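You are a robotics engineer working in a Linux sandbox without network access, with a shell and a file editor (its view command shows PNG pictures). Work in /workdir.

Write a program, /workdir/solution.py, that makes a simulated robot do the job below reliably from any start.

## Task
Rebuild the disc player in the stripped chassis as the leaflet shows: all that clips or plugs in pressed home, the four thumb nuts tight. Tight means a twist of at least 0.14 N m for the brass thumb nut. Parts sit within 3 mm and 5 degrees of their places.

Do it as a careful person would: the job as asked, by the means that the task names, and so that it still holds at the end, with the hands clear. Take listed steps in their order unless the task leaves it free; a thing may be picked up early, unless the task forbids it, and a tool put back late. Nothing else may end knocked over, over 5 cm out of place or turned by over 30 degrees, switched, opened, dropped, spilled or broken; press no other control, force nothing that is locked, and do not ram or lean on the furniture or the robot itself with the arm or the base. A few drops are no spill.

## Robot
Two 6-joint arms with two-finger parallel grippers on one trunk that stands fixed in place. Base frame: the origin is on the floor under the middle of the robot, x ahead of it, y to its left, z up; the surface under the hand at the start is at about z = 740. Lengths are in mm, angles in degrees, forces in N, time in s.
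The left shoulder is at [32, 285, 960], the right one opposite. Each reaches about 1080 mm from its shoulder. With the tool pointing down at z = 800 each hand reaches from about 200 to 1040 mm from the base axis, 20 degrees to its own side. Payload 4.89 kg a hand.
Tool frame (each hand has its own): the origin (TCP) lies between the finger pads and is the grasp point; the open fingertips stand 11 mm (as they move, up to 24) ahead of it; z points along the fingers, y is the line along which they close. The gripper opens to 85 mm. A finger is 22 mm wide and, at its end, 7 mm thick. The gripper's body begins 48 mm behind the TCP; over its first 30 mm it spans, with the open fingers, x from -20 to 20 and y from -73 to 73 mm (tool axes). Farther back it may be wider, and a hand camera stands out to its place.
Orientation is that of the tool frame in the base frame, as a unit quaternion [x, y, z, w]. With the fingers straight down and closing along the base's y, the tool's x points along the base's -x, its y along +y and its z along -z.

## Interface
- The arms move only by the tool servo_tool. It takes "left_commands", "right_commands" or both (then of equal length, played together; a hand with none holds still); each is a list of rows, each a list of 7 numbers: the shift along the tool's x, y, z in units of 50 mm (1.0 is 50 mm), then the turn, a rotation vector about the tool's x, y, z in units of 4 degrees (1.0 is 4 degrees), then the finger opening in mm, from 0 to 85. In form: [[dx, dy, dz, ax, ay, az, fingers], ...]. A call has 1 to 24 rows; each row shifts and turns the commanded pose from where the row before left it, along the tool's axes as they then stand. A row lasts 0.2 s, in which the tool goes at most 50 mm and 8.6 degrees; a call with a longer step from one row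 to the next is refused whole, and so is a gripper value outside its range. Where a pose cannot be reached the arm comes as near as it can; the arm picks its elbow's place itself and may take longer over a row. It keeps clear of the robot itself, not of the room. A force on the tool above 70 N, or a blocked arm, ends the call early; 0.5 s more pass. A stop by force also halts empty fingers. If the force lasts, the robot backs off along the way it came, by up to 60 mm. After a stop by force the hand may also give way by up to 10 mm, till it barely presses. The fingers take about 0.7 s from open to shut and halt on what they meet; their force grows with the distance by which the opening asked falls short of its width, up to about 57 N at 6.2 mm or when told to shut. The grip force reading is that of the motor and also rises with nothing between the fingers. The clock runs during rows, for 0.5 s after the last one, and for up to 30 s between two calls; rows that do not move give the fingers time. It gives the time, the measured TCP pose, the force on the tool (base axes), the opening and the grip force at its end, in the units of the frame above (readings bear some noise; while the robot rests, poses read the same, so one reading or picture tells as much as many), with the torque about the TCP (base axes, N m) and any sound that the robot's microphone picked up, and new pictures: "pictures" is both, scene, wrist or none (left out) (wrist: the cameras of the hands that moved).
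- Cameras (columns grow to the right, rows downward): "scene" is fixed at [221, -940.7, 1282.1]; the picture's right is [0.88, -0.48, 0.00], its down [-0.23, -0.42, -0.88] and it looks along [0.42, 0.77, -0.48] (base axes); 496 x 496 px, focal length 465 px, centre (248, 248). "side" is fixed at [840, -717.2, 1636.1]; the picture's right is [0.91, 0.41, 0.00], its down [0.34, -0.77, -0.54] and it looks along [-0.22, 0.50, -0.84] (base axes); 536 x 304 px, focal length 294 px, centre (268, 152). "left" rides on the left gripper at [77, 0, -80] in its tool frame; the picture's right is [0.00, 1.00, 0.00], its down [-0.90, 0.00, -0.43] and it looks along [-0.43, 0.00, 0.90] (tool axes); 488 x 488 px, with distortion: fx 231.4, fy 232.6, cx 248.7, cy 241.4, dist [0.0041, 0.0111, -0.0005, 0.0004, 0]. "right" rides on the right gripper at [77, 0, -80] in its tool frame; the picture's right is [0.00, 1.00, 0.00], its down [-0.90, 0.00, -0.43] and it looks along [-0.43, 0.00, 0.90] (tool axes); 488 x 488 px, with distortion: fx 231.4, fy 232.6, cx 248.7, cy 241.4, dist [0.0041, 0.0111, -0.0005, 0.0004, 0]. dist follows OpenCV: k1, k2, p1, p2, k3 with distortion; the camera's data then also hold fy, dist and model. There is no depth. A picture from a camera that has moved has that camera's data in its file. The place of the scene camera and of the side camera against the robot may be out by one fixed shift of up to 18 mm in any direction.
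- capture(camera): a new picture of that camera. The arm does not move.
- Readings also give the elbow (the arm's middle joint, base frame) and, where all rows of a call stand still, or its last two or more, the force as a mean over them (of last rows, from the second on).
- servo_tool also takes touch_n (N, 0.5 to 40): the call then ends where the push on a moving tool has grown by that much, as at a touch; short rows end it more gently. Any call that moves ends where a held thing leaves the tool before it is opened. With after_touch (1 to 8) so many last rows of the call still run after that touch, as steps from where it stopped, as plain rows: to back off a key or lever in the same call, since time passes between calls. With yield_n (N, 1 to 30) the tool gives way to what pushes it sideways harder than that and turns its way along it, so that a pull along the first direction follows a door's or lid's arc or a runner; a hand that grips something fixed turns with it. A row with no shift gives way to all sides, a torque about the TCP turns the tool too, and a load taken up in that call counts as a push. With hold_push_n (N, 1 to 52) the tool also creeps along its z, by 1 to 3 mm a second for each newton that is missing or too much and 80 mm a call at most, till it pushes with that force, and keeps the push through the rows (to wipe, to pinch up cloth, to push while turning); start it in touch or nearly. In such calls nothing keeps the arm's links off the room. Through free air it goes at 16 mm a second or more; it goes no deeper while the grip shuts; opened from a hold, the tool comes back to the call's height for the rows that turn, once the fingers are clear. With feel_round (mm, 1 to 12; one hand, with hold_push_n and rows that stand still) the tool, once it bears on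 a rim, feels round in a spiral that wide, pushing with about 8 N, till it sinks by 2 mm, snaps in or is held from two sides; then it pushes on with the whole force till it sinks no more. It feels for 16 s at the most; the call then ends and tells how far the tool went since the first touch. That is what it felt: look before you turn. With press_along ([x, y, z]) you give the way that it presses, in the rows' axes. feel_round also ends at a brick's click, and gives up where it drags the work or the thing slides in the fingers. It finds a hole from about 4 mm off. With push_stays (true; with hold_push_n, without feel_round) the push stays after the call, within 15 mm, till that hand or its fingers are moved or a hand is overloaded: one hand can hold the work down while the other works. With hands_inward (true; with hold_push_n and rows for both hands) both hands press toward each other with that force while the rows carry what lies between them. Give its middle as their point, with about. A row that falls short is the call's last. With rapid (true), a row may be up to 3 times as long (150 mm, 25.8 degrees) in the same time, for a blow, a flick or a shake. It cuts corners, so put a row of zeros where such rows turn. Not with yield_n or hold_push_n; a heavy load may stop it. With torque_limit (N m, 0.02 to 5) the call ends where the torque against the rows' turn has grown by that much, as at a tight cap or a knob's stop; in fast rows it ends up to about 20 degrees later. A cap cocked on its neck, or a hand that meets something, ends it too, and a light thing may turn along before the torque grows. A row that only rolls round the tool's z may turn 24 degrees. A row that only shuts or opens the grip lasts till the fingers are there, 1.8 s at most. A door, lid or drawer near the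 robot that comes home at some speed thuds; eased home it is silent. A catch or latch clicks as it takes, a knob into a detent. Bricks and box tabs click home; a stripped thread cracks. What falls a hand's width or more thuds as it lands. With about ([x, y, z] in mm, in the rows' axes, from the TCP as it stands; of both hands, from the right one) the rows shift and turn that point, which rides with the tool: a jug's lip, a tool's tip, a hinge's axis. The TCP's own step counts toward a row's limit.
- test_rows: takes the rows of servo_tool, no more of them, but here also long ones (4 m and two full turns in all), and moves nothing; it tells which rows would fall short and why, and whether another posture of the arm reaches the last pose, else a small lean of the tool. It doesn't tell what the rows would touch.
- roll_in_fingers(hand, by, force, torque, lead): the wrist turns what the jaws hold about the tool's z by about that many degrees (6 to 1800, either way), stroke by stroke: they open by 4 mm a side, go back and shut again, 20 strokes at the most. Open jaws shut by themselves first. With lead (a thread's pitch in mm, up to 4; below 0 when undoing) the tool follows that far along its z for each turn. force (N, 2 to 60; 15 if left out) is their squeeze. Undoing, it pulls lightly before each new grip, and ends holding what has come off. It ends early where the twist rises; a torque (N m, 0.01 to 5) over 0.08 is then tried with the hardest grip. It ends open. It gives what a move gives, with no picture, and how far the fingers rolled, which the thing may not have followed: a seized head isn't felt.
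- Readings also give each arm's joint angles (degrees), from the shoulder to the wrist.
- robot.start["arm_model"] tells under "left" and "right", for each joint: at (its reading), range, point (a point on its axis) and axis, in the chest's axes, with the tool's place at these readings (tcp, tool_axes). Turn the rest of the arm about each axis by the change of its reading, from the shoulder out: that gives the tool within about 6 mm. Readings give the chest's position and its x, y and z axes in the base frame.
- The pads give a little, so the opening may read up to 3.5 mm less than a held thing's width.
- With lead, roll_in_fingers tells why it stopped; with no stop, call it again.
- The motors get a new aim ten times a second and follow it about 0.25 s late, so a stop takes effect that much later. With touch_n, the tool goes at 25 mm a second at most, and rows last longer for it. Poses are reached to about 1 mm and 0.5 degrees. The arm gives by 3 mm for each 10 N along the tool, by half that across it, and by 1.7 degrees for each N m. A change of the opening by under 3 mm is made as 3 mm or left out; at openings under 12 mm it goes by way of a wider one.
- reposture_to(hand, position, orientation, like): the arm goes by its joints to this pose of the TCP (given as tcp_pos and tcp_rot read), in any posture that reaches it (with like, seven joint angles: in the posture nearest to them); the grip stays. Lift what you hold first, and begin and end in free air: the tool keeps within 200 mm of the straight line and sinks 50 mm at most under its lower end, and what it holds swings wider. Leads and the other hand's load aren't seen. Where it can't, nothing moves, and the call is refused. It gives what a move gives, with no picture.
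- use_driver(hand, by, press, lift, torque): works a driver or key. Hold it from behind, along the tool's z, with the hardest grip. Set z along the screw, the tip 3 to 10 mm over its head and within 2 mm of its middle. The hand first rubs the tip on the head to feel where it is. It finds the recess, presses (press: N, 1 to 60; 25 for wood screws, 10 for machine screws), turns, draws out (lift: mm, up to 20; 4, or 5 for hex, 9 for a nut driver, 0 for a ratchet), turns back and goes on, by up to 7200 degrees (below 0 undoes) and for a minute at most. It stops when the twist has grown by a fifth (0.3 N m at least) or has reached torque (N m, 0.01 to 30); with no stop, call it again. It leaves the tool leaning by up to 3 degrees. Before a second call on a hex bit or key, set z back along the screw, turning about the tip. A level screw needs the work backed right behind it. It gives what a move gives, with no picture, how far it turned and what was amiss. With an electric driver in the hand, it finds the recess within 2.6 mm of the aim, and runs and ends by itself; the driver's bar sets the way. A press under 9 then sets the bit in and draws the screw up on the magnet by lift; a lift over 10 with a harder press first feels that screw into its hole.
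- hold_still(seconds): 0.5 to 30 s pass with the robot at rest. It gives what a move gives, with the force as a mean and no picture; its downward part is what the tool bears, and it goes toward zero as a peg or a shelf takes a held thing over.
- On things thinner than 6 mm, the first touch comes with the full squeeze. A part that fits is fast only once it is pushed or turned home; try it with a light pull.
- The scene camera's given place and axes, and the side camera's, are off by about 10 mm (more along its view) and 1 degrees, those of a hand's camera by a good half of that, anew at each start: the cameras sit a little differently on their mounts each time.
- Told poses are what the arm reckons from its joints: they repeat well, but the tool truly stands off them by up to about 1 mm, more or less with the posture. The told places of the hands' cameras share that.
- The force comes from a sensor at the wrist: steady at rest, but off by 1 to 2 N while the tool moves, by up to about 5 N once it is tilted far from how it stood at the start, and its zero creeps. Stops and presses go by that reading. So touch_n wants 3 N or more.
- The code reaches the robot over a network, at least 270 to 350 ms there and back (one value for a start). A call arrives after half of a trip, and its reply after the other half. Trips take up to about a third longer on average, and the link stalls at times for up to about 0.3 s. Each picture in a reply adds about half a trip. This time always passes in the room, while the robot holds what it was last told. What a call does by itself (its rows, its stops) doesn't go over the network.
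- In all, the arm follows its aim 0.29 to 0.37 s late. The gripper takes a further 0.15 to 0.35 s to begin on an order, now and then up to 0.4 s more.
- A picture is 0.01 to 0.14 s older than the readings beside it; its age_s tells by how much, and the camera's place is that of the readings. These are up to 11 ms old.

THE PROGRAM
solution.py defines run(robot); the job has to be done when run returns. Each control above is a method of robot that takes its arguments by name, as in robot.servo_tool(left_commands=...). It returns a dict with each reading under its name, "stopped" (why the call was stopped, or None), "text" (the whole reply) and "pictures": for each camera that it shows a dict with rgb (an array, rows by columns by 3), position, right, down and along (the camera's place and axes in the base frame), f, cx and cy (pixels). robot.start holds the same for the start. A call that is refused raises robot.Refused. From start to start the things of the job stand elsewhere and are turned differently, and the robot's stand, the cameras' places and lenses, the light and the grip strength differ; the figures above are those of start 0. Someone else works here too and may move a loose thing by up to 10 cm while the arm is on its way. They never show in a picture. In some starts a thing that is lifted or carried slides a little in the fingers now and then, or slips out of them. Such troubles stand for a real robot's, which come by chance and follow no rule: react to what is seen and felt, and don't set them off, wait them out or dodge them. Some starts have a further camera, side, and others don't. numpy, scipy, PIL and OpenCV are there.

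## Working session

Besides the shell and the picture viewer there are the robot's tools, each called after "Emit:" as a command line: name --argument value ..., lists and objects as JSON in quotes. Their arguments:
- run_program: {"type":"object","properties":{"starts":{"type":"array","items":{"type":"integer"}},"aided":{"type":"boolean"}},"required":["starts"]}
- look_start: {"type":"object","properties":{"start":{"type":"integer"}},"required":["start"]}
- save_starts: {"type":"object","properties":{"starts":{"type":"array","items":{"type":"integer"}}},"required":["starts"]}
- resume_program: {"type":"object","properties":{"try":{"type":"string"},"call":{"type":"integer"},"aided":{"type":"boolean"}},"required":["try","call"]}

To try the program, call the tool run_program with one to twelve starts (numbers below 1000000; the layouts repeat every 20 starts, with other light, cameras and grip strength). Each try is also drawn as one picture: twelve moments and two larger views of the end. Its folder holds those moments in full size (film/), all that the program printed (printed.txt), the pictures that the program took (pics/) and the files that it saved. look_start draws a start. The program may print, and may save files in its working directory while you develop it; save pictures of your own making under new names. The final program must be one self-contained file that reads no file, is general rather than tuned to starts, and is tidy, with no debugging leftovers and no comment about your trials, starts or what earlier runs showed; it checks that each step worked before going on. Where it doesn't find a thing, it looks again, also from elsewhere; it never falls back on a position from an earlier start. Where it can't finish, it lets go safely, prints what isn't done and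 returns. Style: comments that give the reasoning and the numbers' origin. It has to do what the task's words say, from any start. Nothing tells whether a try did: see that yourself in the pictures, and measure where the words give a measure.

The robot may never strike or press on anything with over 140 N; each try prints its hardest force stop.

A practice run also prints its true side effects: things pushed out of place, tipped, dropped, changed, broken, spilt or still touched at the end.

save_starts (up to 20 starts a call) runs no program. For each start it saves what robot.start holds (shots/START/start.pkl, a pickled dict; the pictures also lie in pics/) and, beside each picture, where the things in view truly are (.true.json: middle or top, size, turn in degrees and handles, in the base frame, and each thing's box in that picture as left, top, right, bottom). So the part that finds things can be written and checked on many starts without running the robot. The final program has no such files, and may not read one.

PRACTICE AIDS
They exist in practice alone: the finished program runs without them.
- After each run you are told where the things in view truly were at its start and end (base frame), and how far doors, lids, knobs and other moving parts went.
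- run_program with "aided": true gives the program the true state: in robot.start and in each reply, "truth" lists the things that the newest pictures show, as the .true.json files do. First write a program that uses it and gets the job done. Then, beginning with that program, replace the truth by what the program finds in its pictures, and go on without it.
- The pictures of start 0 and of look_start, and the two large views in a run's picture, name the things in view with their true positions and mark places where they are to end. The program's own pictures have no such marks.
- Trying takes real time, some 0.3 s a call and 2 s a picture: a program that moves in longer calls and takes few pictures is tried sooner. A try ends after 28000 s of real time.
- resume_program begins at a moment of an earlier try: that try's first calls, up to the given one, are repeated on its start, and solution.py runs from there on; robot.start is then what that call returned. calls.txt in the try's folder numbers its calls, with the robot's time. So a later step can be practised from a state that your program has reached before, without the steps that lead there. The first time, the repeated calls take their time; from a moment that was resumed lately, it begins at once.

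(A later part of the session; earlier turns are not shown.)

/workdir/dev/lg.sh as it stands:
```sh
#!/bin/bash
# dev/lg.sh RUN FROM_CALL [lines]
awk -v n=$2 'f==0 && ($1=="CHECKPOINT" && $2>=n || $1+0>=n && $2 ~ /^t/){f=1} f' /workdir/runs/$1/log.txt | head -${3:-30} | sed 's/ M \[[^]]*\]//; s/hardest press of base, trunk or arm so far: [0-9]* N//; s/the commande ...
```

```bash
cd /workdir && export W=150; dev/lg.sh 038_start114 47 200 | grep -v "fit#\|j85" | sed -n '1,22p'; echo; dev/lg.sh 038_start115 380 60 | grep -v "fit#\|j85" | sed -n '7,14p';  echo; grep -B3 -A1 "above\|70 N" runs/038_start125/log.txt | cut -c1-220 | head -8
```

```text
CHECKPOINT 47 step 1 mains board real 310 cpu 44
PLAN mains board 1.5 left open 39.4 grip 1 -> seat from [192.3,397.9,12.6] z[0.0,-0.0,1.0]
   seen True [192.0,398.7,13.4] z[-0.0,-0.0,1.0] truth-belief [0.7,-1.3,1.0]
  51 t168 l 3r j39  @ [187.5,400.0,58.2] F [1.3,0.3,0.4] o 39.6 0.1 
  52 t170 l 5r j39 {'touch_n': 6} @ [188.2,399.9,34.5] F [3.3,-1.1,3.3] o 39.2 0.0 
  53 t172 l 3r j0  @ [187.4,400.8,33.0] F [0.9,0.2,0.0] o 28.0 47.8 
  54 t174 l 5r j0 {'touch_n': 25} @ [187.3,400.7,52.6] F [0.6,0.0,-1.1] o 28.0 48.2 
  56 t185 l 21r j0  @ [12.0,138.5,113.9] F [1.1,-0.2,0.1] o 0.0 35.7 r21 the held thing left the tool; the commanded pose is now the measured one
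mains board: it slipped out of the fingers
   look_round [False]
PLAN mains board None
   look_round [False]
   look_round [False]
   look_round [False]
   look_round [False]
   look_round [False]
   look_again [('mains board', False)]
PLAN mains board None
   look_round [False]
   look_round [False]
   look_round ['[24.9,137.1,43.1] z[0.0,-0.5,0.9]']
   look_again []

  391 t1614 r 4r j0 {'touch_n': 25} @ [157.5,39.9,74.5] F [-0.1,0.2,-1.1] o 0.0 34.7 r4 the held thing left the tool; the commanded pose is now the me
front panel: it slipped out of the fingers
  392 t1616 r 6r j0 {'touch_n': 20} @ [157.6,40.0,104.9] F [0.4,-0.2,-1.4] o 0.0 34.8 
   look_round ['[157.0,39.7,23.1] z[0.0,-0.0,1.0]']
PLAN front panel 1.3 left open 22 grip 0 -> seat from [157.0,39.7,23.1] z[0.0,-0.0,1.0]
   seen True [157.0,39.9,23.1] z[-0.0,0.0,1.0] truth-belief [0.2,0.0,0.5]
  404 t1654 l 3r j22  @ [157.3,38.9,79.3] F [0.5,-1.1,0.3] o 22.3 0.1 
  405 t1656 l 5r j22 {'touch_n': 6} @ [157.1,39.3,54.4] F [1.0,-1.4,0.1] o 22.3 0.0 

  137 t349 l 4r j0 {'hold_push_n': 36} @ [-30.6,136.1,62.8] F [-1.6,-0.2,36.1] M [0.09,-0.03,0.0] o 0.0 36.1 
  138 t351 l 4r j0 {'hold_push_n': 40} @ [-30.6,136.1,62.7] F [-2.3,0.3,40.3] M [0.09,0.05,0.0] o 0.0 35.8 
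  139 t352 l 4r j0 {'hold_push_n': 44} @ [-30.6,136.1,62.6] F [-3.5,0.6,44.6] M [0.12,0.04,0.0] o 0.0 36.0 
  140 t354 l 4r j0 {'hold_push_n': 48} @ [-31.1,136.3,61.6] F [-1.4,0.0,3.9] M [0.11,0.0,0.02] o 0.0 36.2 heard: snap | r4 the force on the tool passed its limit at 70 N (the readings are from after the stop); the comman
  142 t357 l 2r j50  @ [-30.4,136.5,92.5] F [-0.1,-0.8,-0.2] M [0.1,-0.02,0.0] o 50.4 0.0 
--
PLAN thumb nut 0.8 right open 31.2 grip 0 -> seat from [21.6,-391.9,6.1] z[0.0,-0.0,1.0]
  299 t885 r 17r j85  @ [80.8,-411.1,82.4] F [-0.2,0.1,-0.4] M [-0.01,-0.05,0.01] o 85.2 0.1 
```

```bash
cd /workdir && export W=130; dev/lg.sh 038_start120 214 36 | grep -v "j85" | sed -n '5,34p'; echo;  dev/lg.sh 038_start120 284 44 | grep -v "j85" | sed -n '8,38p'
```

```text
    fit#114 DAMPER 1 v d [0.01,0.01,0.0] [-0.0,0.0,0.0] w 0.74
    fit#115 DAMPER 2 v d [0.14,0.09,0.06] [0.0,0.0,-0.0] w 0.72
   seen True [-279.1,398.4,-2.1] z[0.0,0.0,1.0] truth-belief [0.4,0.0,0.7]
  217 t536 l 3r j28  @ [-264.6,402.2,43.6] F [-0.4,-0.1,0.5] o 27.5 0.1 
  218 t538 l 5r j28 {'touch_n': 6} @ [-272.0,399.9,19.6] F [0.1,0.3,0.8] o 27.5 0.1 
  219 t541 l 3r j0  @ [-272.0,399.9,19.8] F [0.2,0.3,0.8] o 11.7 53.9 
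  220 t542 l 5r j0 {'touch_n': 25} @ [-272.3,400.4,40.0] F [0.1,0.2,-0.2] o 11.7 53.8 
  223 t552 l 6r j0 {'touch_n': 12} @ [-42.4,59.2,86.8] F [0.2,0.0,1.1] o 11.7 54.2 
    fit#116 DAMPER 1 v d [-0.03,0.01,-0.02] [-0.0,-0.0,0.0] w 0.29
    fit#117 DAMPER 1 v d [0.08,-0.06,-0.42] [-1.1,-1.9,-0.0] w 0.34
    fit#118 DAMPER 1 v d [0.24,-0.15,-0.96] [-1.2,-2.2,-0.0] w 0.35
    fit#119 CHASSIS 1 v d [-0.49,0.88,0.08] [0.0,-0.0,0.2] w 0.52
  224 t554 l 3r j0 {'touch_n': 6} @ [-42.2,59.2,75.7] F [0.4,0.7,1.9] o 11.7 53.5 
     off seat hover [0.4,0.2,31.5] [0.2,-0.1,0.1]
  226 t556 l 18r j0 {'touch_n': 5} @ [-42.5,59.8,71.9] F [0.3,0.1,1.4] o 14.1 53.9 r5 TOUCH
  227 t558 l 4r j0 {'hold_push_n': 10} @ [-42.4,59.6,63.8] F [0.6,0.2,1.6] o 14.7 53.5 
  228 t560 l 4r j0 {'hold_push_n': 10} @ [-42.3,59.6,61.5] F [-0.5,1.3,8.7] o 14.7 53.4 
  229 t563 l 12r j0 {'touch_n': 5} @ [-41.9,59.4,42.9] F [0.2,0.7,1.7] o 14.7 53.3 r11 TOUCH
     off seat sunk True [0.5,-0.6,-0.3] [0.2,-0.1,0.1]
  230 t565 l 4r j0 {'hold_push_n': 10} @ [-41.9,59.4,42.9] F [0.9,0.5,7.7] o 14.7 53.7 
  231 t567 l 2r j20  @ [-41.9,59.4,42.9] F [0.3,0.5,1.1] o 20.9 0.0 
    fit#120 CHASSIS 1 v d [0.37,0.12,0.02] [0.0,-0.0,0.0] w 0.51
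    fit#121 DAMPER 1 v d [-0.28,-0.17,0.66] [0.8,0.9,0.0] w 0.54
    fit#122 DAMPER 1 v d [-0.46,-0.07,-0.36] [0.6,0.5,0.0] w 0.55
    fit#123 DAMPER 1 v d [-0.65,0.01,-1.4] [0.5,-0.0,0.0] w 0.53
   seated 2.6 truth-belief [0.2,-0.4,0.2]
damper: it did not go home
  233 t571 l 6r j20 {'touch_n': 20} @ [-23.2,48.3,95.3] F [0.4,0.5,1.1] o 20.9 0.0 
PLAN damper 0.9 left open 28 grip 0 -> seat from [-48.9,64.1,24.1] z[-0.0,-0.0,1.0]
    fit#124 DAMPER 2 v d [-0.86,0.05,-1.51] [-0.2,-1.4,0.0] w 0.57

    fit#163 DRIVE 2 v d [-0.05,0.06,0.16] [0.0,0.0,-0.0] w 0.58
   seen True [-61.2,286.5,15.6] z[0.0,-0.0,1.0] truth-belief [0.1,0.2,0.9]
  287 t703 l 3r j40  @ [-62.7,286.0,65.2] F [0.0,-0.4,-0.1] o 40.5 0.1 
  288 t705 l 5r j40 {'touch_n': 6} @ [-62.6,285.8,40.0] F [-0.1,0.1,0.5] o 40.5 0.0 
  291 t710 l 3r j0  @ [-61.2,286.6,39.2] F [0.0,-0.7,0.1] o 27.5 53.8 
  292 t711 l 4r j0 {'touch_n': 25} @ [-61.6,286.5,59.5] F [-0.4,-0.4,-2.2] o 27.5 54.1 
  294 t718 l 6r j0 {'touch_n': 12} @ [7.5,7.4,96.8] F [0.5,-0.2,-1.7] o 27.5 53.7 
    fit#164 DRIVE 1 v d [0.01,0.09,0.01] [0.2,0.0,-0.0] w 0.47
    fit#165 DRIVE 1 v d [0.01,0.09,0.02] [0.2,0.0,-0.0] w 0.47
    fit#166 DRIVE 1 v d [-0.02,0.1,0.01] [0.2,-0.0,-0.0] w 0.48
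    fit#167 DRIVE 1 v d [-0.04,0.09,0.0] [0.3,-0.1,-0.0] w 0.48
    fit#168 CHASSIS 1 v d [-0.42,1.26,0.33] [0.0,-0.0,0.1] w 0.46
  295 t720 l 3r j0 {'touch_n': 6} @ [7.2,9.0,86.4] F [0.0,-0.1,-1.0] o 27.5 54.0 
     off seat hover [0.3,-0.0,19.4] [0.2,0.2,0.0]
  300 t727 l 12r j0 {'touch_n': 5} @ [6.6,9.1,84.3] F [0.1,-0.3,0.5] o 27.5 54.3 r4 TOUCH
  301 t728 l 4r j0 {'hold_push_n': 10} @ [6.9,9.0,84.3] F [-1.2,0.3,7.5] o 27.5 53.8 
  302 t732 l 4r j0 {'hold_push_n': 10, 'feel_round': 3} @ [6.7,7.6,73.1] F [0.1,-0.3,-0.2] o 27.5 54.2 the left tool went since th
  303 t734 l 6r j0 {'touch_n': 5} @ [6.6,7.6,73.1] F [-0.4,0.0,0.8] o 27.5 53.5 r4 TOUCH
  304 t736 l 4r j0 {'hold_push_n': 10} @ [6.6,7.1,71.4] F [-1.2,-0.8,5.1] o 27.5 53.6 
     off seat sunk True [0.0,-1.8,5.0] [0.2,-3.0,0.3]
  305 t737 l 4r j0 {'hold_push_n': 10} @ [6.5,6.8,70.8] F [-2.7,-1.2,7.6] o 27.5 53.7 
  306 t740 l 2r j33  @ [6.4,6.7,70.6] F [0.3,0.4,0.0] o 32.3 0.1 
    fit#169 CHASSIS 1 v d [0.36,-1.34,-0.07] [0.0,-0.0,-0.0] w 0.45
    fit#170 DRIVE 1 v d [0.26,-0.34,4.93] [0.9,-0.7,0.2] w 0.38
    fit#171 DRIVE 1 v d [0.31,-0.3,2.2] [0.7,-0.6,0.2] w 0.38
    fit#172 DRIVE 1 v d [0.35,-0.29,-0.64] [0.7,-0.6,0.2] w 0.38
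   seated 5.4 truth-belief [1.0,-1.1,4.9]
drive: it did not go home
  308 t744 l 6r j33 {'touch_n': 20} @ [4.5,8.1,126.3] F [0.2,-0.3,-0.4] o 32.3 0.0 
PLAN drive 0.8 left open 40.3 grip 4 -> seat from [7.0,7.6,48.0] z[-0.0,-0.0,1.0]
    fit#173 DRIVE 2 v d [0.45,-0.6,-1.7] [3.9,0.2,-0.1] w 0.50
```

```bash
cd /workdir && ls && wc -l src/*.py && cat dev/build.sh && cat dev/head.txt
```

```text
data
dev
pics
runs
shots
solution.py
src
start0
t_tri.py
t_truth.py
view
   258 src/a_geometry.py
   132 src/b_models.py
   187 src/bb_kinds.py
   260 src/c_vision.py
   306 src/d_search.py
   168 src/e_arm.py
   108 src/f_workplace.py
   152 src/g_looking.py
   269 src/h_handling.py
   195 src/i_fitting.py
   148 src/j_job.py
  2183 total
#!/bin/bash
cd /workdir
python3 - <<'PY'
import glob
parts=[open(f).read().strip('\n') for f in sorted(glob.glob('src/*.py'))]
open('solution.py','w').write(open('dev/head.txt').read()+'\n\n\n'.join(parts)+'\n')
PY
python3 -c "import ast;ast.parse(open('/workdir/solution.py').read())" && wc -l solution.py
"""Rebuilds the disc player in its stripped chassis, in the order of the leaflet.

The hand cameras are first corrected by their own fingers and by the chassis. Every part is
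modelled as a few boxes and cylinders, and is found by fitting that model's edges and colours to
pictures from several places. For each step a grip is planned that suits both the way the part
lies and its seat; a part that lies badly is first turned over on the mat. The part is measured
again from near by, in the fingers, and at its seat; it goes in by feel, and is pressed till it
snaps or screwed till it is tight. What has been moved or dropped is looked for and taken anew.
"""
```

```bash
cd /workdir && cat src/a_geometry.py src/b_models.py src/bb_kinds.py
```

```text
import contextlib
import functools
import itertools
import re
from dataclasses import dataclass, replace

import cv2
import numpy as np
from scipy.spatial.transform import Rotation

# ---------------------------------------------------------------------------------------------
# Poses: 4 x 4 matrices, lengths in mm, angles in degrees
# ---------------------------------------------------------------------------------------------

X, Y, Z = np.eye(3)
LEVEL = np.eye(4)


def first(items):
    return items[0]


def pose(position=(0, 0, 0), rotation=None):
    matrix = np.eye(4)
    matrix[:3, 3] = position
    if rotation is not None:
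        matrix[:3, :3] = rotation
    return matrix


def shift(x, y, z):
    return pose((x, y, z))


def turn(axis, degrees):
    return pose(rotation=cv2.Rodrigues(np.asarray(axis, float) * np.radians(degrees))[0])


def inverse(matrix):
    return pose(-matrix[:3, :3].T @ matrix[:3, 3], matrix[:3, :3].T)


def apply(matrix, points):
    return np.asarray(points, float) @ matrix[:3, :3].T + matrix[:3, 3]


def twist(step):
    """The pose of a small step: three shifts, then a rotation vector in degrees."""
    return pose(step[:3], cv2.Rodrigues(np.radians(np.asarray(step[3:], float)))[0])


def step_of(matrix):
    """The reverse of twist()."""
    return np.r_[matrix[:3, 3], Rotation.from_matrix(matrix[:3, :3]).as_rotvec(degrees=True)]


def adjoint(frame):
    """Turns a small step along a frame's axes into the same step along its parent's."""
    rotation = frame[:3, :3]
    lever = np.radians(np.cross(frame[:3, 3], rotation.T).T)
    return np.block([[rotation, lever], [np.zeros((3, 3)), rotation]])


def moved(matrix, offset):
    """The pose shifted along the base axes."""
    return pose(offset) @ matrix


def apart(a, b):
    """Distance and angle between two poses."""
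    step = step_of(inverse(a) @ b)
    return np.linalg.norm(step[:3]), np.linalg.norm(step[3:])


def unit(vectors):
    return vectors / np.maximum(np.linalg.norm(vectors, axis=-1, keepdims=True), 1e-9)


def swing(start, end):
    """The least rotation that takes one direction to another."""
    axis = np.cross(start, end)
    if np.linalg.norm(axis) < 1e-9 and start @ end < 0:
        axis = np.cross(start, X if abs(start[0]) < 0.9 else Y)
        return turn(unit(axis), 180)
    return turn(unit(axis), np.degrees(np.arctan2(np.linalg.norm(axis), start @ end)))


def angle(a, b):
    """Between two unit vectors."""
    return np.degrees(np.arccos(np.clip(a @ b, -1, 1)))


def wrap(degrees):
    return (degrees + 180) % 360 - 180


# ---------------------------------------------------------------------------------------------
# Solids: unions of boxes and cylinders, for seeing and for keeping clear
# ---------------------------------------------------------------------------------------------

def box(material, x, y, z):
    return [(material, -1, *np.sort([x, y, z]).T)]


def rod(material, centre, diameter, span, axis=2):
    """A cylinder along an axis; centre holds its other two coordinates."""
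    low = np.insert(np.array(centre, float) - diameter / 2, axis, min(span))
    high = np.insert(np.array(centre, float) + diameter / 2, axis, max(span))
    return [(material, axis, low, high)]


def spot(material, centre, diameter, z):
    """A hole or a printed disc in a face that looks up: only its outline matters."""
    return rod(material, centre, diameter, (z - 0.5, z + 0.1 / diameter))


def mirrored(pieces, axis=1):
    flip = np.where(np.arange(3) == axis, -1, 1)
    return pieces + [(material, along, np.minimum(low * flip, high * flip),
                      np.maximum(low * flip, high * flip))
                     for material, along, low, high in pieces]


def across(width):
    return -width / 2, width / 2


class Solid:
    def __init__(self, pieces):
        self.pieces = pieces
        self.material = np.array([piece[0] for piece in pieces])
        self.axis, self.low, self.high = (np.array([piece[k] for piece in pieces])
                                          for k in (1, 2, 3))
        self.middle, self.half = (self.low + self.high) / 2, (self.high - self.low) / 2
        self.round = (self.axis[:, None] >= 0) & (self.axis[:, None] != np.arange(3))
        self.radius = (self.half * self.round).max(1)
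        self.centre = (self.low.min(0) + self.high.max(0)) / 2
        self.size = self.high.max(0) - self.low.min(0)
        self.extent = np.linalg.norm(self.size) / 2
        self.cache = {}

    def cast(self, origin, rays):
        """Where rays first meet the solid: distance (inf for a miss), piece, and face (the
        axis of its normal, or 3 for a round side)."""
        rays = np.where(np.abs(rays) < 1e-9, 1e-9, rays)
        offset = np.atleast_2d(origin)[:, None] - self.middle
        mid, width = -offset / rays[:, None], self.half / np.abs(rays[:, None])
        a = np.maximum((rays * rays) @ self.round.T, 1e-12)
        b = (rays[:, None] * offset * self.round).sum(2)
        root = b * b - a * ((offset * offset * self.round).sum(2) - self.radius ** 2)
        chord = np.sqrt(np.maximum(root, 0))
        is_box = self.axis < 0
        enter = np.dstack([mid - width, np.where(is_box, -np.inf, (-b - chord) / a)])
        leave = np.minimum((mid + width).min(2), np.where(is_box, np.inf, (chord - b) / a))
        first = enter.max(2)
        first = np.where((first < leave) & (first > 0), first, np.inf)
        piece, each = first.argmin(1), np.arange(len(rays))
        return first[each, piece], piece, enter[each, piece].argmax(1)

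    def distance(self, points, pieces=slice(None)):
        """Signed distance of points from the solid, or from some of its pieces."""
        offset, curved = np.abs(points[:, None] - self.middle[pieces]), self.round[pieces]
        radial = np.sqrt((offset * offset * curved).sum(2)) - self.radius[pieces]
        out = np.dstack([np.where(curved, -1e3, offset - self.half[pieces]),
                         np.where(self.axis[pieces] < 0, -1e3, radial)])
        return (np.linalg.norm(np.maximum(out, 0), axis=2) + np.minimum(out.max(2), 0)).min(1)

    def least_distance(self, points, limit):
        """The least of these distances, if under limit; what lies far apart is sifted out first."""
        reach = max(limit, 0)
        points = points[(np.abs(points - self.centre) < self.size / 2 + reach).all(1)]
        if len(points):
            near = ((self.low < points.max(0) + reach) & (self.high > points.min(0) - reach)).all(1)
            if near.any():
                return min(limit, self.distance(points, near).min())
        return limit

    def creases(self, spacing):
        """Points along every box edge and cylinder rim, with their tangents."""
        if spacing not in self.cache:
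            points, tangents = [], []
            for middle, half, along, radius in zip(self.middle, self.half, self.axis, self.radius):
                for k in range(3) if along < 0 else [along]:
                    w, u, v = np.roll(np.eye(3), -k, axis=0)
                    if along < 0:
                        line = spread(half[k], spacing)[:, None] * w
                        for a, b in itertools.product((-1, 1), repeat=2):
                            points.append(middle + half * (a * u + b * v) + line)
                            tangents.append(np.tile(w, (len(line), 1)))
                    else:
                        count = max(8, int(2 * np.pi * radius / spacing))
                        phase = np.linspace(0, 2 * np.pi, count, endpoint=False)[:, None]
                        for end in (-1, 1):
                            points.append(middle + end * half * w
                                          + radius * (np.cos(phase) * u + np.sin(phase) * v))
                            tangents.append(np.cos(phase) * v - np.sin(phase) * u)
            self.cache[spacing] = np.vstack(points), np.vstack(tangents)
        return self.cache[spacing]

    def bottom(self, place):
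        """The height of the lowest point, with the solid at this pose."""
        return apply(place, self.creases(1)[0])[:, 2].min()

    def outline(self, eye, spacing):
        """Points on the edges that show from an eye, with their tangents: creases, and the two
        lines along which each cylinder's side turns away."""
        points, tangents = ([each] for each in self.creases(spacing))
        for i in np.flatnonzero(self.axis >= 0):
            w = np.eye(3)[self.axis[i]]
            toward = (eye - self.middle[i]) * self.round[i]
            sine = self.radius[i] / max(np.linalg.norm(toward), 1e-9)
            line = spread(self.half[i] @ w, spacing)[:, None] * w
            for side in (-1, 1) if sine < 1 else ():
                out = unit(toward) * sine + side * np.cross(w, unit(toward)) * np.sqrt(1 - sine ** 2)
                points.append(self.middle[i] + self.radius[i] * out + line)
                tangents.append(np.tile(w, (len(line), 1)))
        points, tangents = np.vstack(points), np.vstack(tangents)
        # Two rays pass the edge by a hair: it shows if one of them ends there, and if they
        # end on different faces, depths or materials.
        depth, aside = np.linalg.norm(points - eye, axis=1), np.cross(unit(points - eye), tangents)
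        (d1, piece1, face1), (d2, piece2, face2) = (
            self.cast(eye, unit(points + side * 0.004 * unit(aside) - eye)) for side in (-1, 1))
        d1, d2 = np.minimum(d1, 1e4), np.minimum(d2, 1e4)
        keep = (np.abs(np.minimum(d1, d2) - depth) < 0.5) & (np.linalg.norm(aside, axis=1) > 0.25)
        keep &= (np.abs(d1 - d2) > 0.7) | (face1 != face2) | (self.material[piece1] != self.material[piece2])
        return points[keep], tangents[keep]


def spread(half, spacing):
    """Even steps from -half to half, short of the ends; none on a line under 2 mm."""
    count = max(1, round(2 * half / spacing)) if half >= 1 else 0
    return half * (2 * (np.arange(count) + 0.5) / max(count, 1) - 1)


def first_hit(things, origin, rays):
    """Distance along each unit ray to the nearest of the things, given as (solid, pose)."""
    nearest = np.full(len(rays), np.inf)
    for solid, place in things:
        back = inverse(place)
        start, local = apply(back, origin), rays @ back[:3, :3].T
        near = np.linalg.norm(np.cross(solid.centre - start, local), axis=1) < solid.extent
        if near.any():
            nearest[near] = np.minimum(nearest[near], solid.cast(start, local[near])[0])
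    return nearest


def clearance(a, b, limit):
    """The gap between two things given as (solid, pose), exact up to limit.

    The nearest points of two such solids lie on a crease of one of them."""
    gap = limit
    if (np.linalg.norm(apply(a[1], a[0].centre) - apply(b[1], b[0].centre))
            > a[0].extent + b[0].extent + limit):
        return gap
    for (one, here), (other, there) in ((a, b), (b, a)):
        if one.extent < 400:  # the furniture's long creases would only cost time
            gap = other.least_distance(apply(inverse(there) @ here, one.creases(3)[0]), gap)
    return gap
# ---------------------------------------------------------------------------------------------
# The hand, the workplace and the parts. Sizes that the task does not give were measured in
# the hand cameras' pictures, to about 0.3 mm.
# ---------------------------------------------------------------------------------------------

def fingertip(opening):
    """How far the fingertips stand ahead of the TCP: 11 mm when open, and more as their
    57.5 mm links swing in."""
    return np.sqrt(57.5 ** 2 - (opening / 2 - 5.7) ** 2) - 33


def pads(opening):
    """The finger pads, true enough to measure by: rubber on a pale core, with round corners."""
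    face, tip, pieces = opening / 2, fingertip(opening), []
    for material, span in (("rubber", (face, face + 1.3)), ("core", (face + 1.3, face + 6.5))):
        pieces += (box(material, (-11, 11), span, (tip - 37.5, tip - 4.5))
                   + box(material, (-6.5, 6.5), span, (tip - 37.5, tip))
                   + mirrored(rod(material, (6.5, tip - 4.5), 9, span, axis=1), axis=0))
    return Solid(mirrored(pieces))


@functools.cache
def hand(opening):
    """The room that the hand takes up, in the tool frame; opening in whole millimetres."""
    face, tip = opening / 2, fingertip(opening)
    finger = (box("", (-11, 11), (face, face + 7), (tip - 38, tip))
              + box("", (-8, 8), (face + 7, face + 13), (tip - 40, tip - 4))
              + box("", (-15, 15), (face, face + 31), (tip - 60, tip - 39))
              + box("", (-20, 20), (0, face + 31), (-70, -47))
              + box("", (-20, 20), (0, 60 + opening / 6), (-105, min(tip - 75, -55))))
    return Solid(mirrored(finger) + rod("", (0, 0), 78, (-200, -84))
                 + box("", (-58, -30), (-20, 20), (-127, -76))  # connector
                 + box("", (30, 70), (-7, 7), (-127, -97))  # the camera's stalk
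                 + box("", (63, 100), (-15, 15), (-118, -76)))  # the camera


# The player's frame: origin on the mat under the middle of the chassis, x toward the rear
# wall, y toward the mains board. Each part's own frame lies as the part does in the player.
BENCH, MAT_THICKNESS, FLOOR = 740, 8, 15
DECKS = FLOOR, 24.5, 34  # where a dropped part may lie in the chassis: floor, boards, drive
MAT = np.array([[-115, -440], [205, 440]])
STUDS = [(64, 64), (64, -48), (-48, 64), (-48, -48)]


def peg(centre, diameter, base, shoulder, top):
    """A post with a snap peg on it."""
    return rod("white", centre, diameter, (base, shoulder)) + rod("white", centre, 3.5, (shoulder, top))


CHASSIS = Solid(
    box("steel", (-100, 100), across(361), (11.5, FLOOR))
    + mirrored(box("steel", (-100, 100), (178.1, 180.5), (FLOOR, 59))
               + box("steel", (-100, -96.7), (169, 178.1), (FLOOR, 45.3))  # the panel's ribs
               + box("steel", (-85.6, -82), (169, 178.1), (FLOOR, 45.3)))
    + box("steel", (97.6, 100), (-180.5, 122.5), (FLOOR, 59))  # the rear wall and its notch
    + box("steel", (97.6, 100), (122.5, 153.7), (FLOOR, 28.8))
    + box("steel", (97.6, 100), (153.7, 180.5), (FLOOR, 59))
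    + sum((peg(centre, 8, FLOOR, 22.5, 29) for centre in
           [*itertools.product((-46, 50), (-91, -165)), *itertools.product((-50, 52), (111, 165))]), [])
    + sum((rod("metal", centre, 5, (FLOOR, 44)) for centre in STUDS), [])
    + sum((box("black", x, y, (FLOOR, 35.4)) for x in ((-74.5, -71.25), (-68.75, -65.5))
           for y in ((-73, -62), (-170, -159))), []))  # the display's guides

# The workplace is furnished round the chassis: mat, bench, wall, shelf, the foam holders that
# the parts come in, and the leaflet on its stand, which is an A3 sheet that leans back.
GROUND = Solid(box("mat", *MAT.T, (-MAT_THICKNESS, 0))
               + box("wood", (-385, 420), (-900, 550), (-60, -MAT_THICKNESS)))
FURNITURE = Solid(box("", (415, 600), (-900, 900), (-60, 900)) + box("", (-1100, -96), (622, 900), (-60, 900)))
< truncated lines 327-342 >
...("pad", (x, y), 8.8, 1.6) + spot("hole", (x, y), 4.5, 1.6) for x in xs), []))


DECODER = Solid(
    box("green", across(130), across(88), (0, 1.6)) + eyelets((-58, 38), 37)
    + rod("navy", (0, 0), 20, (1.6, 27.6)) + spot("metal", (0, 0), 15.3, 27.6)  # capacitor
    + box("black", (-50, -26), (-11, 15), (1.6, 4.6))  # chip
    + peg((-38, 24), 7, 1.6, 4.4, 11.3) + peg((-38, -20), 7, 1.6, 4.4, 11.3)
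    + box("black", (-12, 24.7), (-34.9, -27.1), (1.6, 9.3))  # the tuner's socket
    + box("black", (50.3, 63.3), (-28, 36), (1.6, 15.7)))  # jacks
MAINS = Solid(
    box("brown", across(130), across(68), (0, 1.6)) + eyelets((-58, 44), 27)
    + box("yellow", (-9.8, 17.6), across(25.6), (1.6, 27))  # transformer
    + box("black", (-1, 9), across(26.2), (1.6, 27.3))
    + rod("black", (47, 0), 19.5, (1.6, 21.6)) + spot("metal", (47, 0), 15, 21.6)  # capacitor
    + mirrored(box("metal", (-44.7, -35.3), (10.4, 17.2), (1.6, 13.7))))  # fuse clips
SWITCH = Solid(
    mirrored(box("black", (1.7, 5.25), across(37.8), (0, 27.8)), axis=0)  # flanges
    + box("black", across(10.5), across(30), (0, 27.8))
    + box("black", (-19.6, -5.25), across(23.6), (0, 23.6))
    + box("red", (5.25, 7.4), across(15.8), (8, 21)))
FUSE = Solid(rod("white", (0, 0), 5.6, (-10, 10), axis=1) + mirrored(rod("metal", (0, 0), 5.9, (10, 16), axis=1)))
TUNER = Solid(
    box("metal", across(42), across(11.6), (0, 26.6))
    + box("metal", (-15, 3), across(2), (-6.6, 0)) + box("metal", (8.5, 15.5), across(2), (-6.6, 0))
    + rod("brass", (0, 18), 7.7, (21, 30), axis=0))
COOLER = Solid(
    box("metal", across(28), across(54), (0, 2.8)) + mirrored(spot("hole", (0, 22), 4.5, 2.8))
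    + sum((box("metal", across(28), 4.75 * k + np.array(across(1.5)), (2.8, 21)) for k in range(-3, 4)), []))
DAMPER = Solid(rod("blue", (0, 0), 15.6, (0.2, 11.8)) + rod("hole", (0, 0), 4.8, (0.18, 11.82)))
DRIVE = Solid(
    box("black", across(136), across(136), (0, 7))
    + mirrored(mirrored(spot("hole", (56, 56), 6, 7)), axis=0)
    + rod("black", (0, 0), 23.7, (7, 17)) + rod("black", (0, 0), 28.3, (17, 21))  # motor, turntable
    + rod("brass", (0, 0), 12, (21, 23)) + rod("white", (-34, 30), 27, (7, 8.2))  # hub, gear
    + box("metal", (26, 52), across(26), (7, 14)) + box("metal", (-68, -64), across(75.4), (7, 14.7))
    + mirrored(rod("black", (0, 62), 9.8, (7, 23.5)) + rod("black", (0, 62), 3.5, (23.5, 31))))
NUT = Solid(rod("brass", (0, 0), 19.2, (3.5, 12.7)) + rod("brass", (0, 0), 11.5, (0, 3.5))
            + rod("hole", (0, 0), 5, (-0.02, 12.72)))
BRIDGE = Solid(
    box("black", across(23.6), across(138), (0, 4)) + mirrored(spot("hole", (0, 62), 4.6, 4))
    + mirrored(box("black", (9.6, 11.8), across(107.5), (4, 8)), axis=0)
    + rod("black", (0, 0), 31.8, (4, 14)) + spot("white", (0, 0), 21.7, 14) + spot("black", (0, 0), 5.8, 14))
DISPLAY = Solid(box("blue", across(1.6), across(100), (0, 36)) + box("glass", (-8.6, -0.8), across(71.6), (12, 32.3)))
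BUTTONS = [(y, 24.3) for y in (93, 106, 119, 146)]
PANEL = Solid(
    box("black", across(10), across(355), (0, 46))
    + box("slot", (-5.02, -4.5), (-53.6, 69.6), (24.4, 35.6)) + box("slot", (-5.02, -4.5), (-157, -75), (15.3, 37))
    + sum((rod("button", centre, 10.5, (-5.02, -4.5), axis=0) for centre in BUTTONS), []))
# ---------------------------------------------------------------------------------------------
# The kinds of part: how each may lie, how it is held and how it goes in
# ---------------------------------------------------------------------------------------------

@dataclass(eq=False)
class Grip:
    tool: np.ndarray  # the tool's pose in the part's frame
    width: float
    cost: float
    seats: bool  # whether the part may be put in with it, or only be turned over
    short: float  # how far over its goal the part is let go, since the fingers cannot follow
    spare: float  # how much less deep it still holds


def grips(tip, closings, width, along=-Z, cost=0, seats=True, short=0, aside=(), spare=3):
    """Grips with the fingertips at this point and the fingers along this direction, that close
    along one of these lines; the camera may be on either side. Where room is short, the
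    fingers may also stand aside by one of these distances."""
    along, found = unit(np.array(along, float)), []
    for closing, offset in itertools.product(closings, (0, *aside)):
        centre = tip - along * fingertip(width) + offset * np.cross(closing, along)
        found += [Grip(pose(centre, np.c_[np.cross(line, along), line, along]), width, cost + abs(offset) / 8, seats, short, spare)
                  for line in (closing, -closing)]
    return found


@dataclass(eq=False)
class Kind:
    name: str
    solid: Solid
    side: int  # where it is looked for first: 1 left of the chassis, -1 right of it, 0 behind
    rests: list  # how it may lie: (rotation, the turn about z after which it looks the same)
    grips: list
    entry: float  # how far over its seat it first meets its pegs, studs or guides
    catch: float = 0  # how far over its seat its clips or its thread hold it up; 0: it has none
    top: tuple = ()  # where the shut fingers press it, and the lines along which they may close
    twins: list = ()  # turns about its middle after which it fits its seat as before
    spin: object = None  # the axis of a round part
    leans: tuple = ()  # by how much it may lean across the mat's edge
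    bases: tuple = (-8, 0)  # it lies on the bench or on the mat
    falls: list = ()  # how else it may lie after a fall

    def alike(self, place):
        """This pose and its twins."""
        middle = pose(self.solid.centre)
        return [place] + [place @ middle @ twin @ inverse(middle) for twin in self.twins]

    def nearest(self, place, other):
        """Of all the poses that look like place, the one that is turned most nearly like other."""
        poses = self.alike(place)
        if self.spin is not None:
            poses = [pose(each[:3, 3], swing(other[:3, :3] @ self.spin, each[:3, :3] @ self.spin)[:3, :3]
                          @ other[:3, :3]) for each in poses]
        return min(poses, key=lambda each: apart(each, other)[1])

    def spun(self, place, step, ahead=X):
        """This pose, its twins and, for a round part, their turns about its axis. The first turn
        has its x downward or, if the axis stands nearly upright, ahead."""
        if self.spin is None:
            return self.alike(place)
        poses = []
        for each in self.alike(place):
            toward = each[:3, :3].T @ (ahead if abs(each[2, :3] @ self.spin) > 0.97 else -Z)
            phase = np.degrees(np.arctan2(toward @ np.cross(self.spin, X), toward @ X))
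            poses += [each @ turn(self.spin, phase + k) for k in np.arange(0, 360, step)]
        return poses

    def tumbled(self, place):
        """A round part at the same spot with its axis in all directions, 45 degrees apart."""
        axes = [unit(np.array(axis, float)) for axis in itertools.product((1, 0, -1), repeat=3) if any(axis)]
        return [pose(apply(place, self.solid.centre)) @ swing(Z, axis) @ pose(-self.solid.centre)
                for axis in axes[:13 if self.twins else 26]]

    def mistakes(self, place):
        """This pose and those most easily taken for it from afar: end for end, or for the fuse,
        a cap's length along."""
        if self.solid is FUSE:
            return [place @ shift(0, along, 0) for along in (0, -6, 6)]
        if self.twins:
            return [place]
        middle = pose(apply(place, self.solid.centre))
        return [place, middle @ turn(X if abs(place[2, 2]) > 0.7 and self.spin is Z else Z, 180) @ inverse(middle) @ place]

    def settled(self, place, mat):
        """The pose laid flat on the nearest surface, or None if it is too far from that."""
        ups = [place[:3, :3] @ rest[2, :3] for rest, _ in (*self.rests, *self.falls)]
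        if self.spin is not None:
            axis = place[:3, :3] @ self.spin
            ups = [np.sign(axis[2]) * axis] * (self.spin is Z) + [unit(Z - axis * axis[2])]
        up = max(ups, key=lambda each: each[2])
        middle = pose(apply(place, self.solid.centre))
        flat = middle @ swing(up, Z) @ inverse(middle) @ place
        drop = min(np.add(self.bases + DECKS, mat - self.solid.bottom(flat)), key=abs)
        return moved(flat, drop * Z) if angle(up, Z) < 10 and abs(drop) < 3 else None

    def apart(self, a, b):
        middle = pose(self.solid.centre)
        return apart(self.nearest(a, b) @ middle, b @ middle)


ALL_ROUND = [turn(Z, degrees)[:3, 0] for degrees in range(0, 180, 15)]
HALF_TURN = turn(Z, 180)
UPRIGHT, ON_A_SIDE = [(LEVEL, 360)], [(turn(X, 90), 360), (turn(X, -90), 360)]
# A part that lies on its side is taken with the fingers at 45 degrees, a corner of each pad
# 1 mm over the ground: when the part stands up, they lean as far the other way.
KINDS = {kind.name: kind for kind in [  # large ones first: once found, they cannot pass for small ones
    Kind("front panel", PANEL, 0, UPRIGHT, grips((0, 0, 30), [X], 10),
         entry=44, top=((0, 0, 46), [X, Y]), bases=(0,)),
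    Kind("drive", DRIVE, 1, UPRIGHT, grips((0, 0, 15.5), ALL_ROUND, 28.3), entry=17),
    Kind("decoder board", DECODER, -1, UPRIGHT, grips((0, 0, 12), ALL_ROUND, 20),
         entry=6.5, catch=1.5, top=((0, 0, 27.6), ALL_ROUND)),
    Kind("mains board", MAINS, 1, UPRIGHT, grips((3.9, 0, 11), [Y], 26.2) + grips((3.9, 0, 11), [X], 27.4),
         entry=6.5, catch=1.5, top=((3.9, 0, 27.3), ALL_ROUND)),
    Kind("display", DISPLAY, -1, UPRIGHT + [(turn(Y, 90), 360), (turn(Y, -90), 360)],
         grips((-3.9, 0, 23), [X], 9.4) + grips((-9.6, 0, 14.4), [Y], 71.6, (1, 0, -1), short=10)
         + grips((-1.8, 0, 22.2), [Z], 20.3, X, seats=False, aside=(-20, 20)),
         entry=20.4, top=((0, 0, 36), [Y]), leans=(10,)),
    Kind("clamp bridge", BRIDGE, -1, [(LEVEL, 180)],
         grips((0, 0, 5), [X], 31.8) + grips((0, 0, 9), ALL_ROUND, 31.8, cost=0.7)
         + grips((5.5, 0, 8.8), [Y], 31.8, (0.3, 0, -1), seats=False),
         entry=7.5, catch=2.5, top=((0, 0, 14), ALL_ROUND), twins=[HALF_TURN], leans=(8, 18, 30)),
    Kind("cooler", COOLER, -1, [(LEVEL, 180), (turn(Y, 90), 360)],
         grips((0, 0, 9), [Y], 30) + grips((0, 0, 9), [X], 28, cost=0.5)
         + grips((0, 0, 11), [Y], 30, (0.36, 0, -1), seats=False) + grips((0, 0, 11), [X], 28, (0, 0.36, -1), seats=False)
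         + grips((3, 0, 11.5), [Y], 30, (1, 0, -1), seats=False, cost=1)
         + grips((5, 0, 7), [Y], 54, (1, 0, 1), seats=False, cost=1),
         entry=6.7, catch=1.5, top=((0, 0, 21), [X, Y]), twins=[HALF_TURN], leans=(18,),
         falls=[(turn(Y, 180), 180)]),
    Kind("switch", SWITCH, 1, UPRIGHT + ON_A_SIDE + [(turn(Y, -90), 360)], 
         grips((-18.5, 0, 9), [Y], 23.6) + grips((-18.5, 0, 16), [Y], 23.6, cost=0.5)
         + grips((-17, 0, 13), [Y], 23.6, (0.36, 0, -1), seats=False)
         + grips((-4, 0, 10), [Y], 37.8, (-1, 0, -1), seats=False, cost=1)
         + grips((-4, 0, 17), [Y], 37.8, (-1, 0, 1), seats=False, cost=1)
         + grips((-1.5, 0, 10), [Y], 37.8, (1, 0, -1), seats=False, cost=2)
         + sum((grips((0, 0, 16), [Y], 37.8, (way * 0.36, 0, -1), seats=False)
                + grips((0, way * 23.5, 15), [X], 10.5, (0, -way * 0.36, -1), seats=False, cost=1)
                + grips((0, way * 13, 24), [X], 10.5, (0, -way, -1), seats=False, cost=2)
                + grips((0, way * 26.5, 17), [X], 10.5, (0, way * 0.36, -1), seats=False, cost=1) for way in (-1, 1)), []),
         entry=30.2, leans=(20,), falls=[(turn(Y, -164), 360), (turn(Y, 180), 360), (turn(Y, 90), 360)]),
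    Kind("tuner", TUNER, -1, UPRIGHT + ON_A_SIDE,
         grips((-3, 0, 23.5), [Y], 11.6)  # held by its ends it would pivot on the socket's rim
         + sum((grips((4.5, way * 3, 10.2), [X], 51, (0, -way, -1), seats=False)
                + grips((0, way * 3, 13), [X], 42, (0, -way, 1), seats=False, cost=1)
                + grips((4.5, way * 3, 18), [X], 51, way * Y, seats=False) for way in (-1, 1)), [])
         + grips((0, 0, 14), [Y], 11.6, (-1, 0, -1), seats=False, cost=1),
         entry=6.6, catch=4, top=((0, 0, 26.6), [X, Y]), leans=(15,), bases=(-8, 0, 1.4),
         falls=[(turn(Y, 180), 360), (turn(Y, -90), 360)]),
    Kind("thumb nut", NUT, -1, [(LEVEL, 0), (turn(X, 180), 0), (turn(X, 90), 360)],
         grips((0, 0, 4.6), [Y], 19.2, short=3.8)  # any lower, the fingers would meet the drive's bar
         + grips((0, 0, 8.5), [Y], 19.2, seats=False) + grips((5, 0, 5), [Y], 19.2, seats=False)
         + grips((0.8, 0, 5.5), [Y], 19.2, (1, 0, -1), seats=False, short=3)
         + grips((5, 0, 5.2), [Y], 19.2, (1, 0, 1), seats=False, short=3.5)
         + grips((3, 0, 6.4), [Z], 12.8, X, seats=False, aside=(-6, 6)),
         entry=10, catch=5.3, spin=Z, leans=(30,)),
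    Kind("damper", DAMPER, 1, [(LEVEL, 0), (turn(X, 90), 180)],
         grips((0, 0, 3), [Y], 16, aside=(5, 8)) + grips((1, 0, 4.5), [Y], 16, (0.36, 0, -1), cost=0.5)
         + grips((6, 0, 5.5), [Y], 16, (0.27, 0, -1), seats=False) + grips((4, 0, 6), [Y], 16, X, seats=False, aside=(6,))
         + grips((-0.8, 0, 4), [Y], 16, (1, 0, -1), seats=False, short=4.5)
         + grips((3, 0, 12.5), [Y], 16, (1, 0, 0.36), seats=False) + grips((3, 0, 15), [Y], 16, (1, 0, 0.36), seats=False, cost=1)
         + grips((5, 0, 6), [Z], 12, X, seats=False, aside=(-6, 6))
         + grips((-1, 0, 6), [Z], 12, X, seats=False, cost=1, aside=(-6, 6)),
         entry=29, twins=[turn(X, 180)], spin=Z, leans=(30,)),
    Kind("fuse", FUSE, 1, [(LEVEL, 180)],
         # Held by the upper half of its ends, it can dip into its clips before the pads land on them.
         grips((0, 0, 0), [Y], 32, short=2.7, aside=(5, 8), spare=0.7)
         + grips((10, 0, -1.5), [Y], 32, seats=False, cost=2, spare=0.7)
         + grips((0, 0, -2), [X], 5.8, seats=False, aside=(8, 16, 19, 22), spare=0.7)
         + grips((0, 19, -1), [X], 5.8, (0, 0.2, -1), seats=False, cost=2.5, spare=0),
         entry=7, catch=3, top=((0, 0, 2.8), [Y]), twins=[HALF_TURN], spin=Y, leans=(15,), bases=(-8, 0, 8)),
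]}


@dataclass
class Step:
    name: str
    carrier: str  # what the part sits on
    seat: tuple  # where, in the carrier's frame


# The leaflet's steps in their order.
STEPS = ([Step("decoder board", "chassis", (12, -128, 22.9)), Step("mains board", "chassis", (8, 138, 22.9)),
          Step("switch", "chassis", (98.8, 138.1, 29.2)), Step("fuse", "mains board", (-40, 0, 10.6)),
          Step("tuner", "decoder board", (6.35, -31, 9.3)), Step("cooler", "decoder board", (-38, 2, 4.8))]
         + [Step("damper", "chassis", (*stud, FLOOR)) for stud in STUDS] + [Step("drive", "chassis", (8, 8, 27))]
         + [Step("thumb nut", "chassis", (*stud, 34)) for stud in STUDS]
         + [Step("clamp bridge", "drive", (0, 0, 23.5)), Step("display", "chassis", (-70, -116, FLOOR)),
            Step("front panel", "chassis", (-91, 0, FLOOR))])
```

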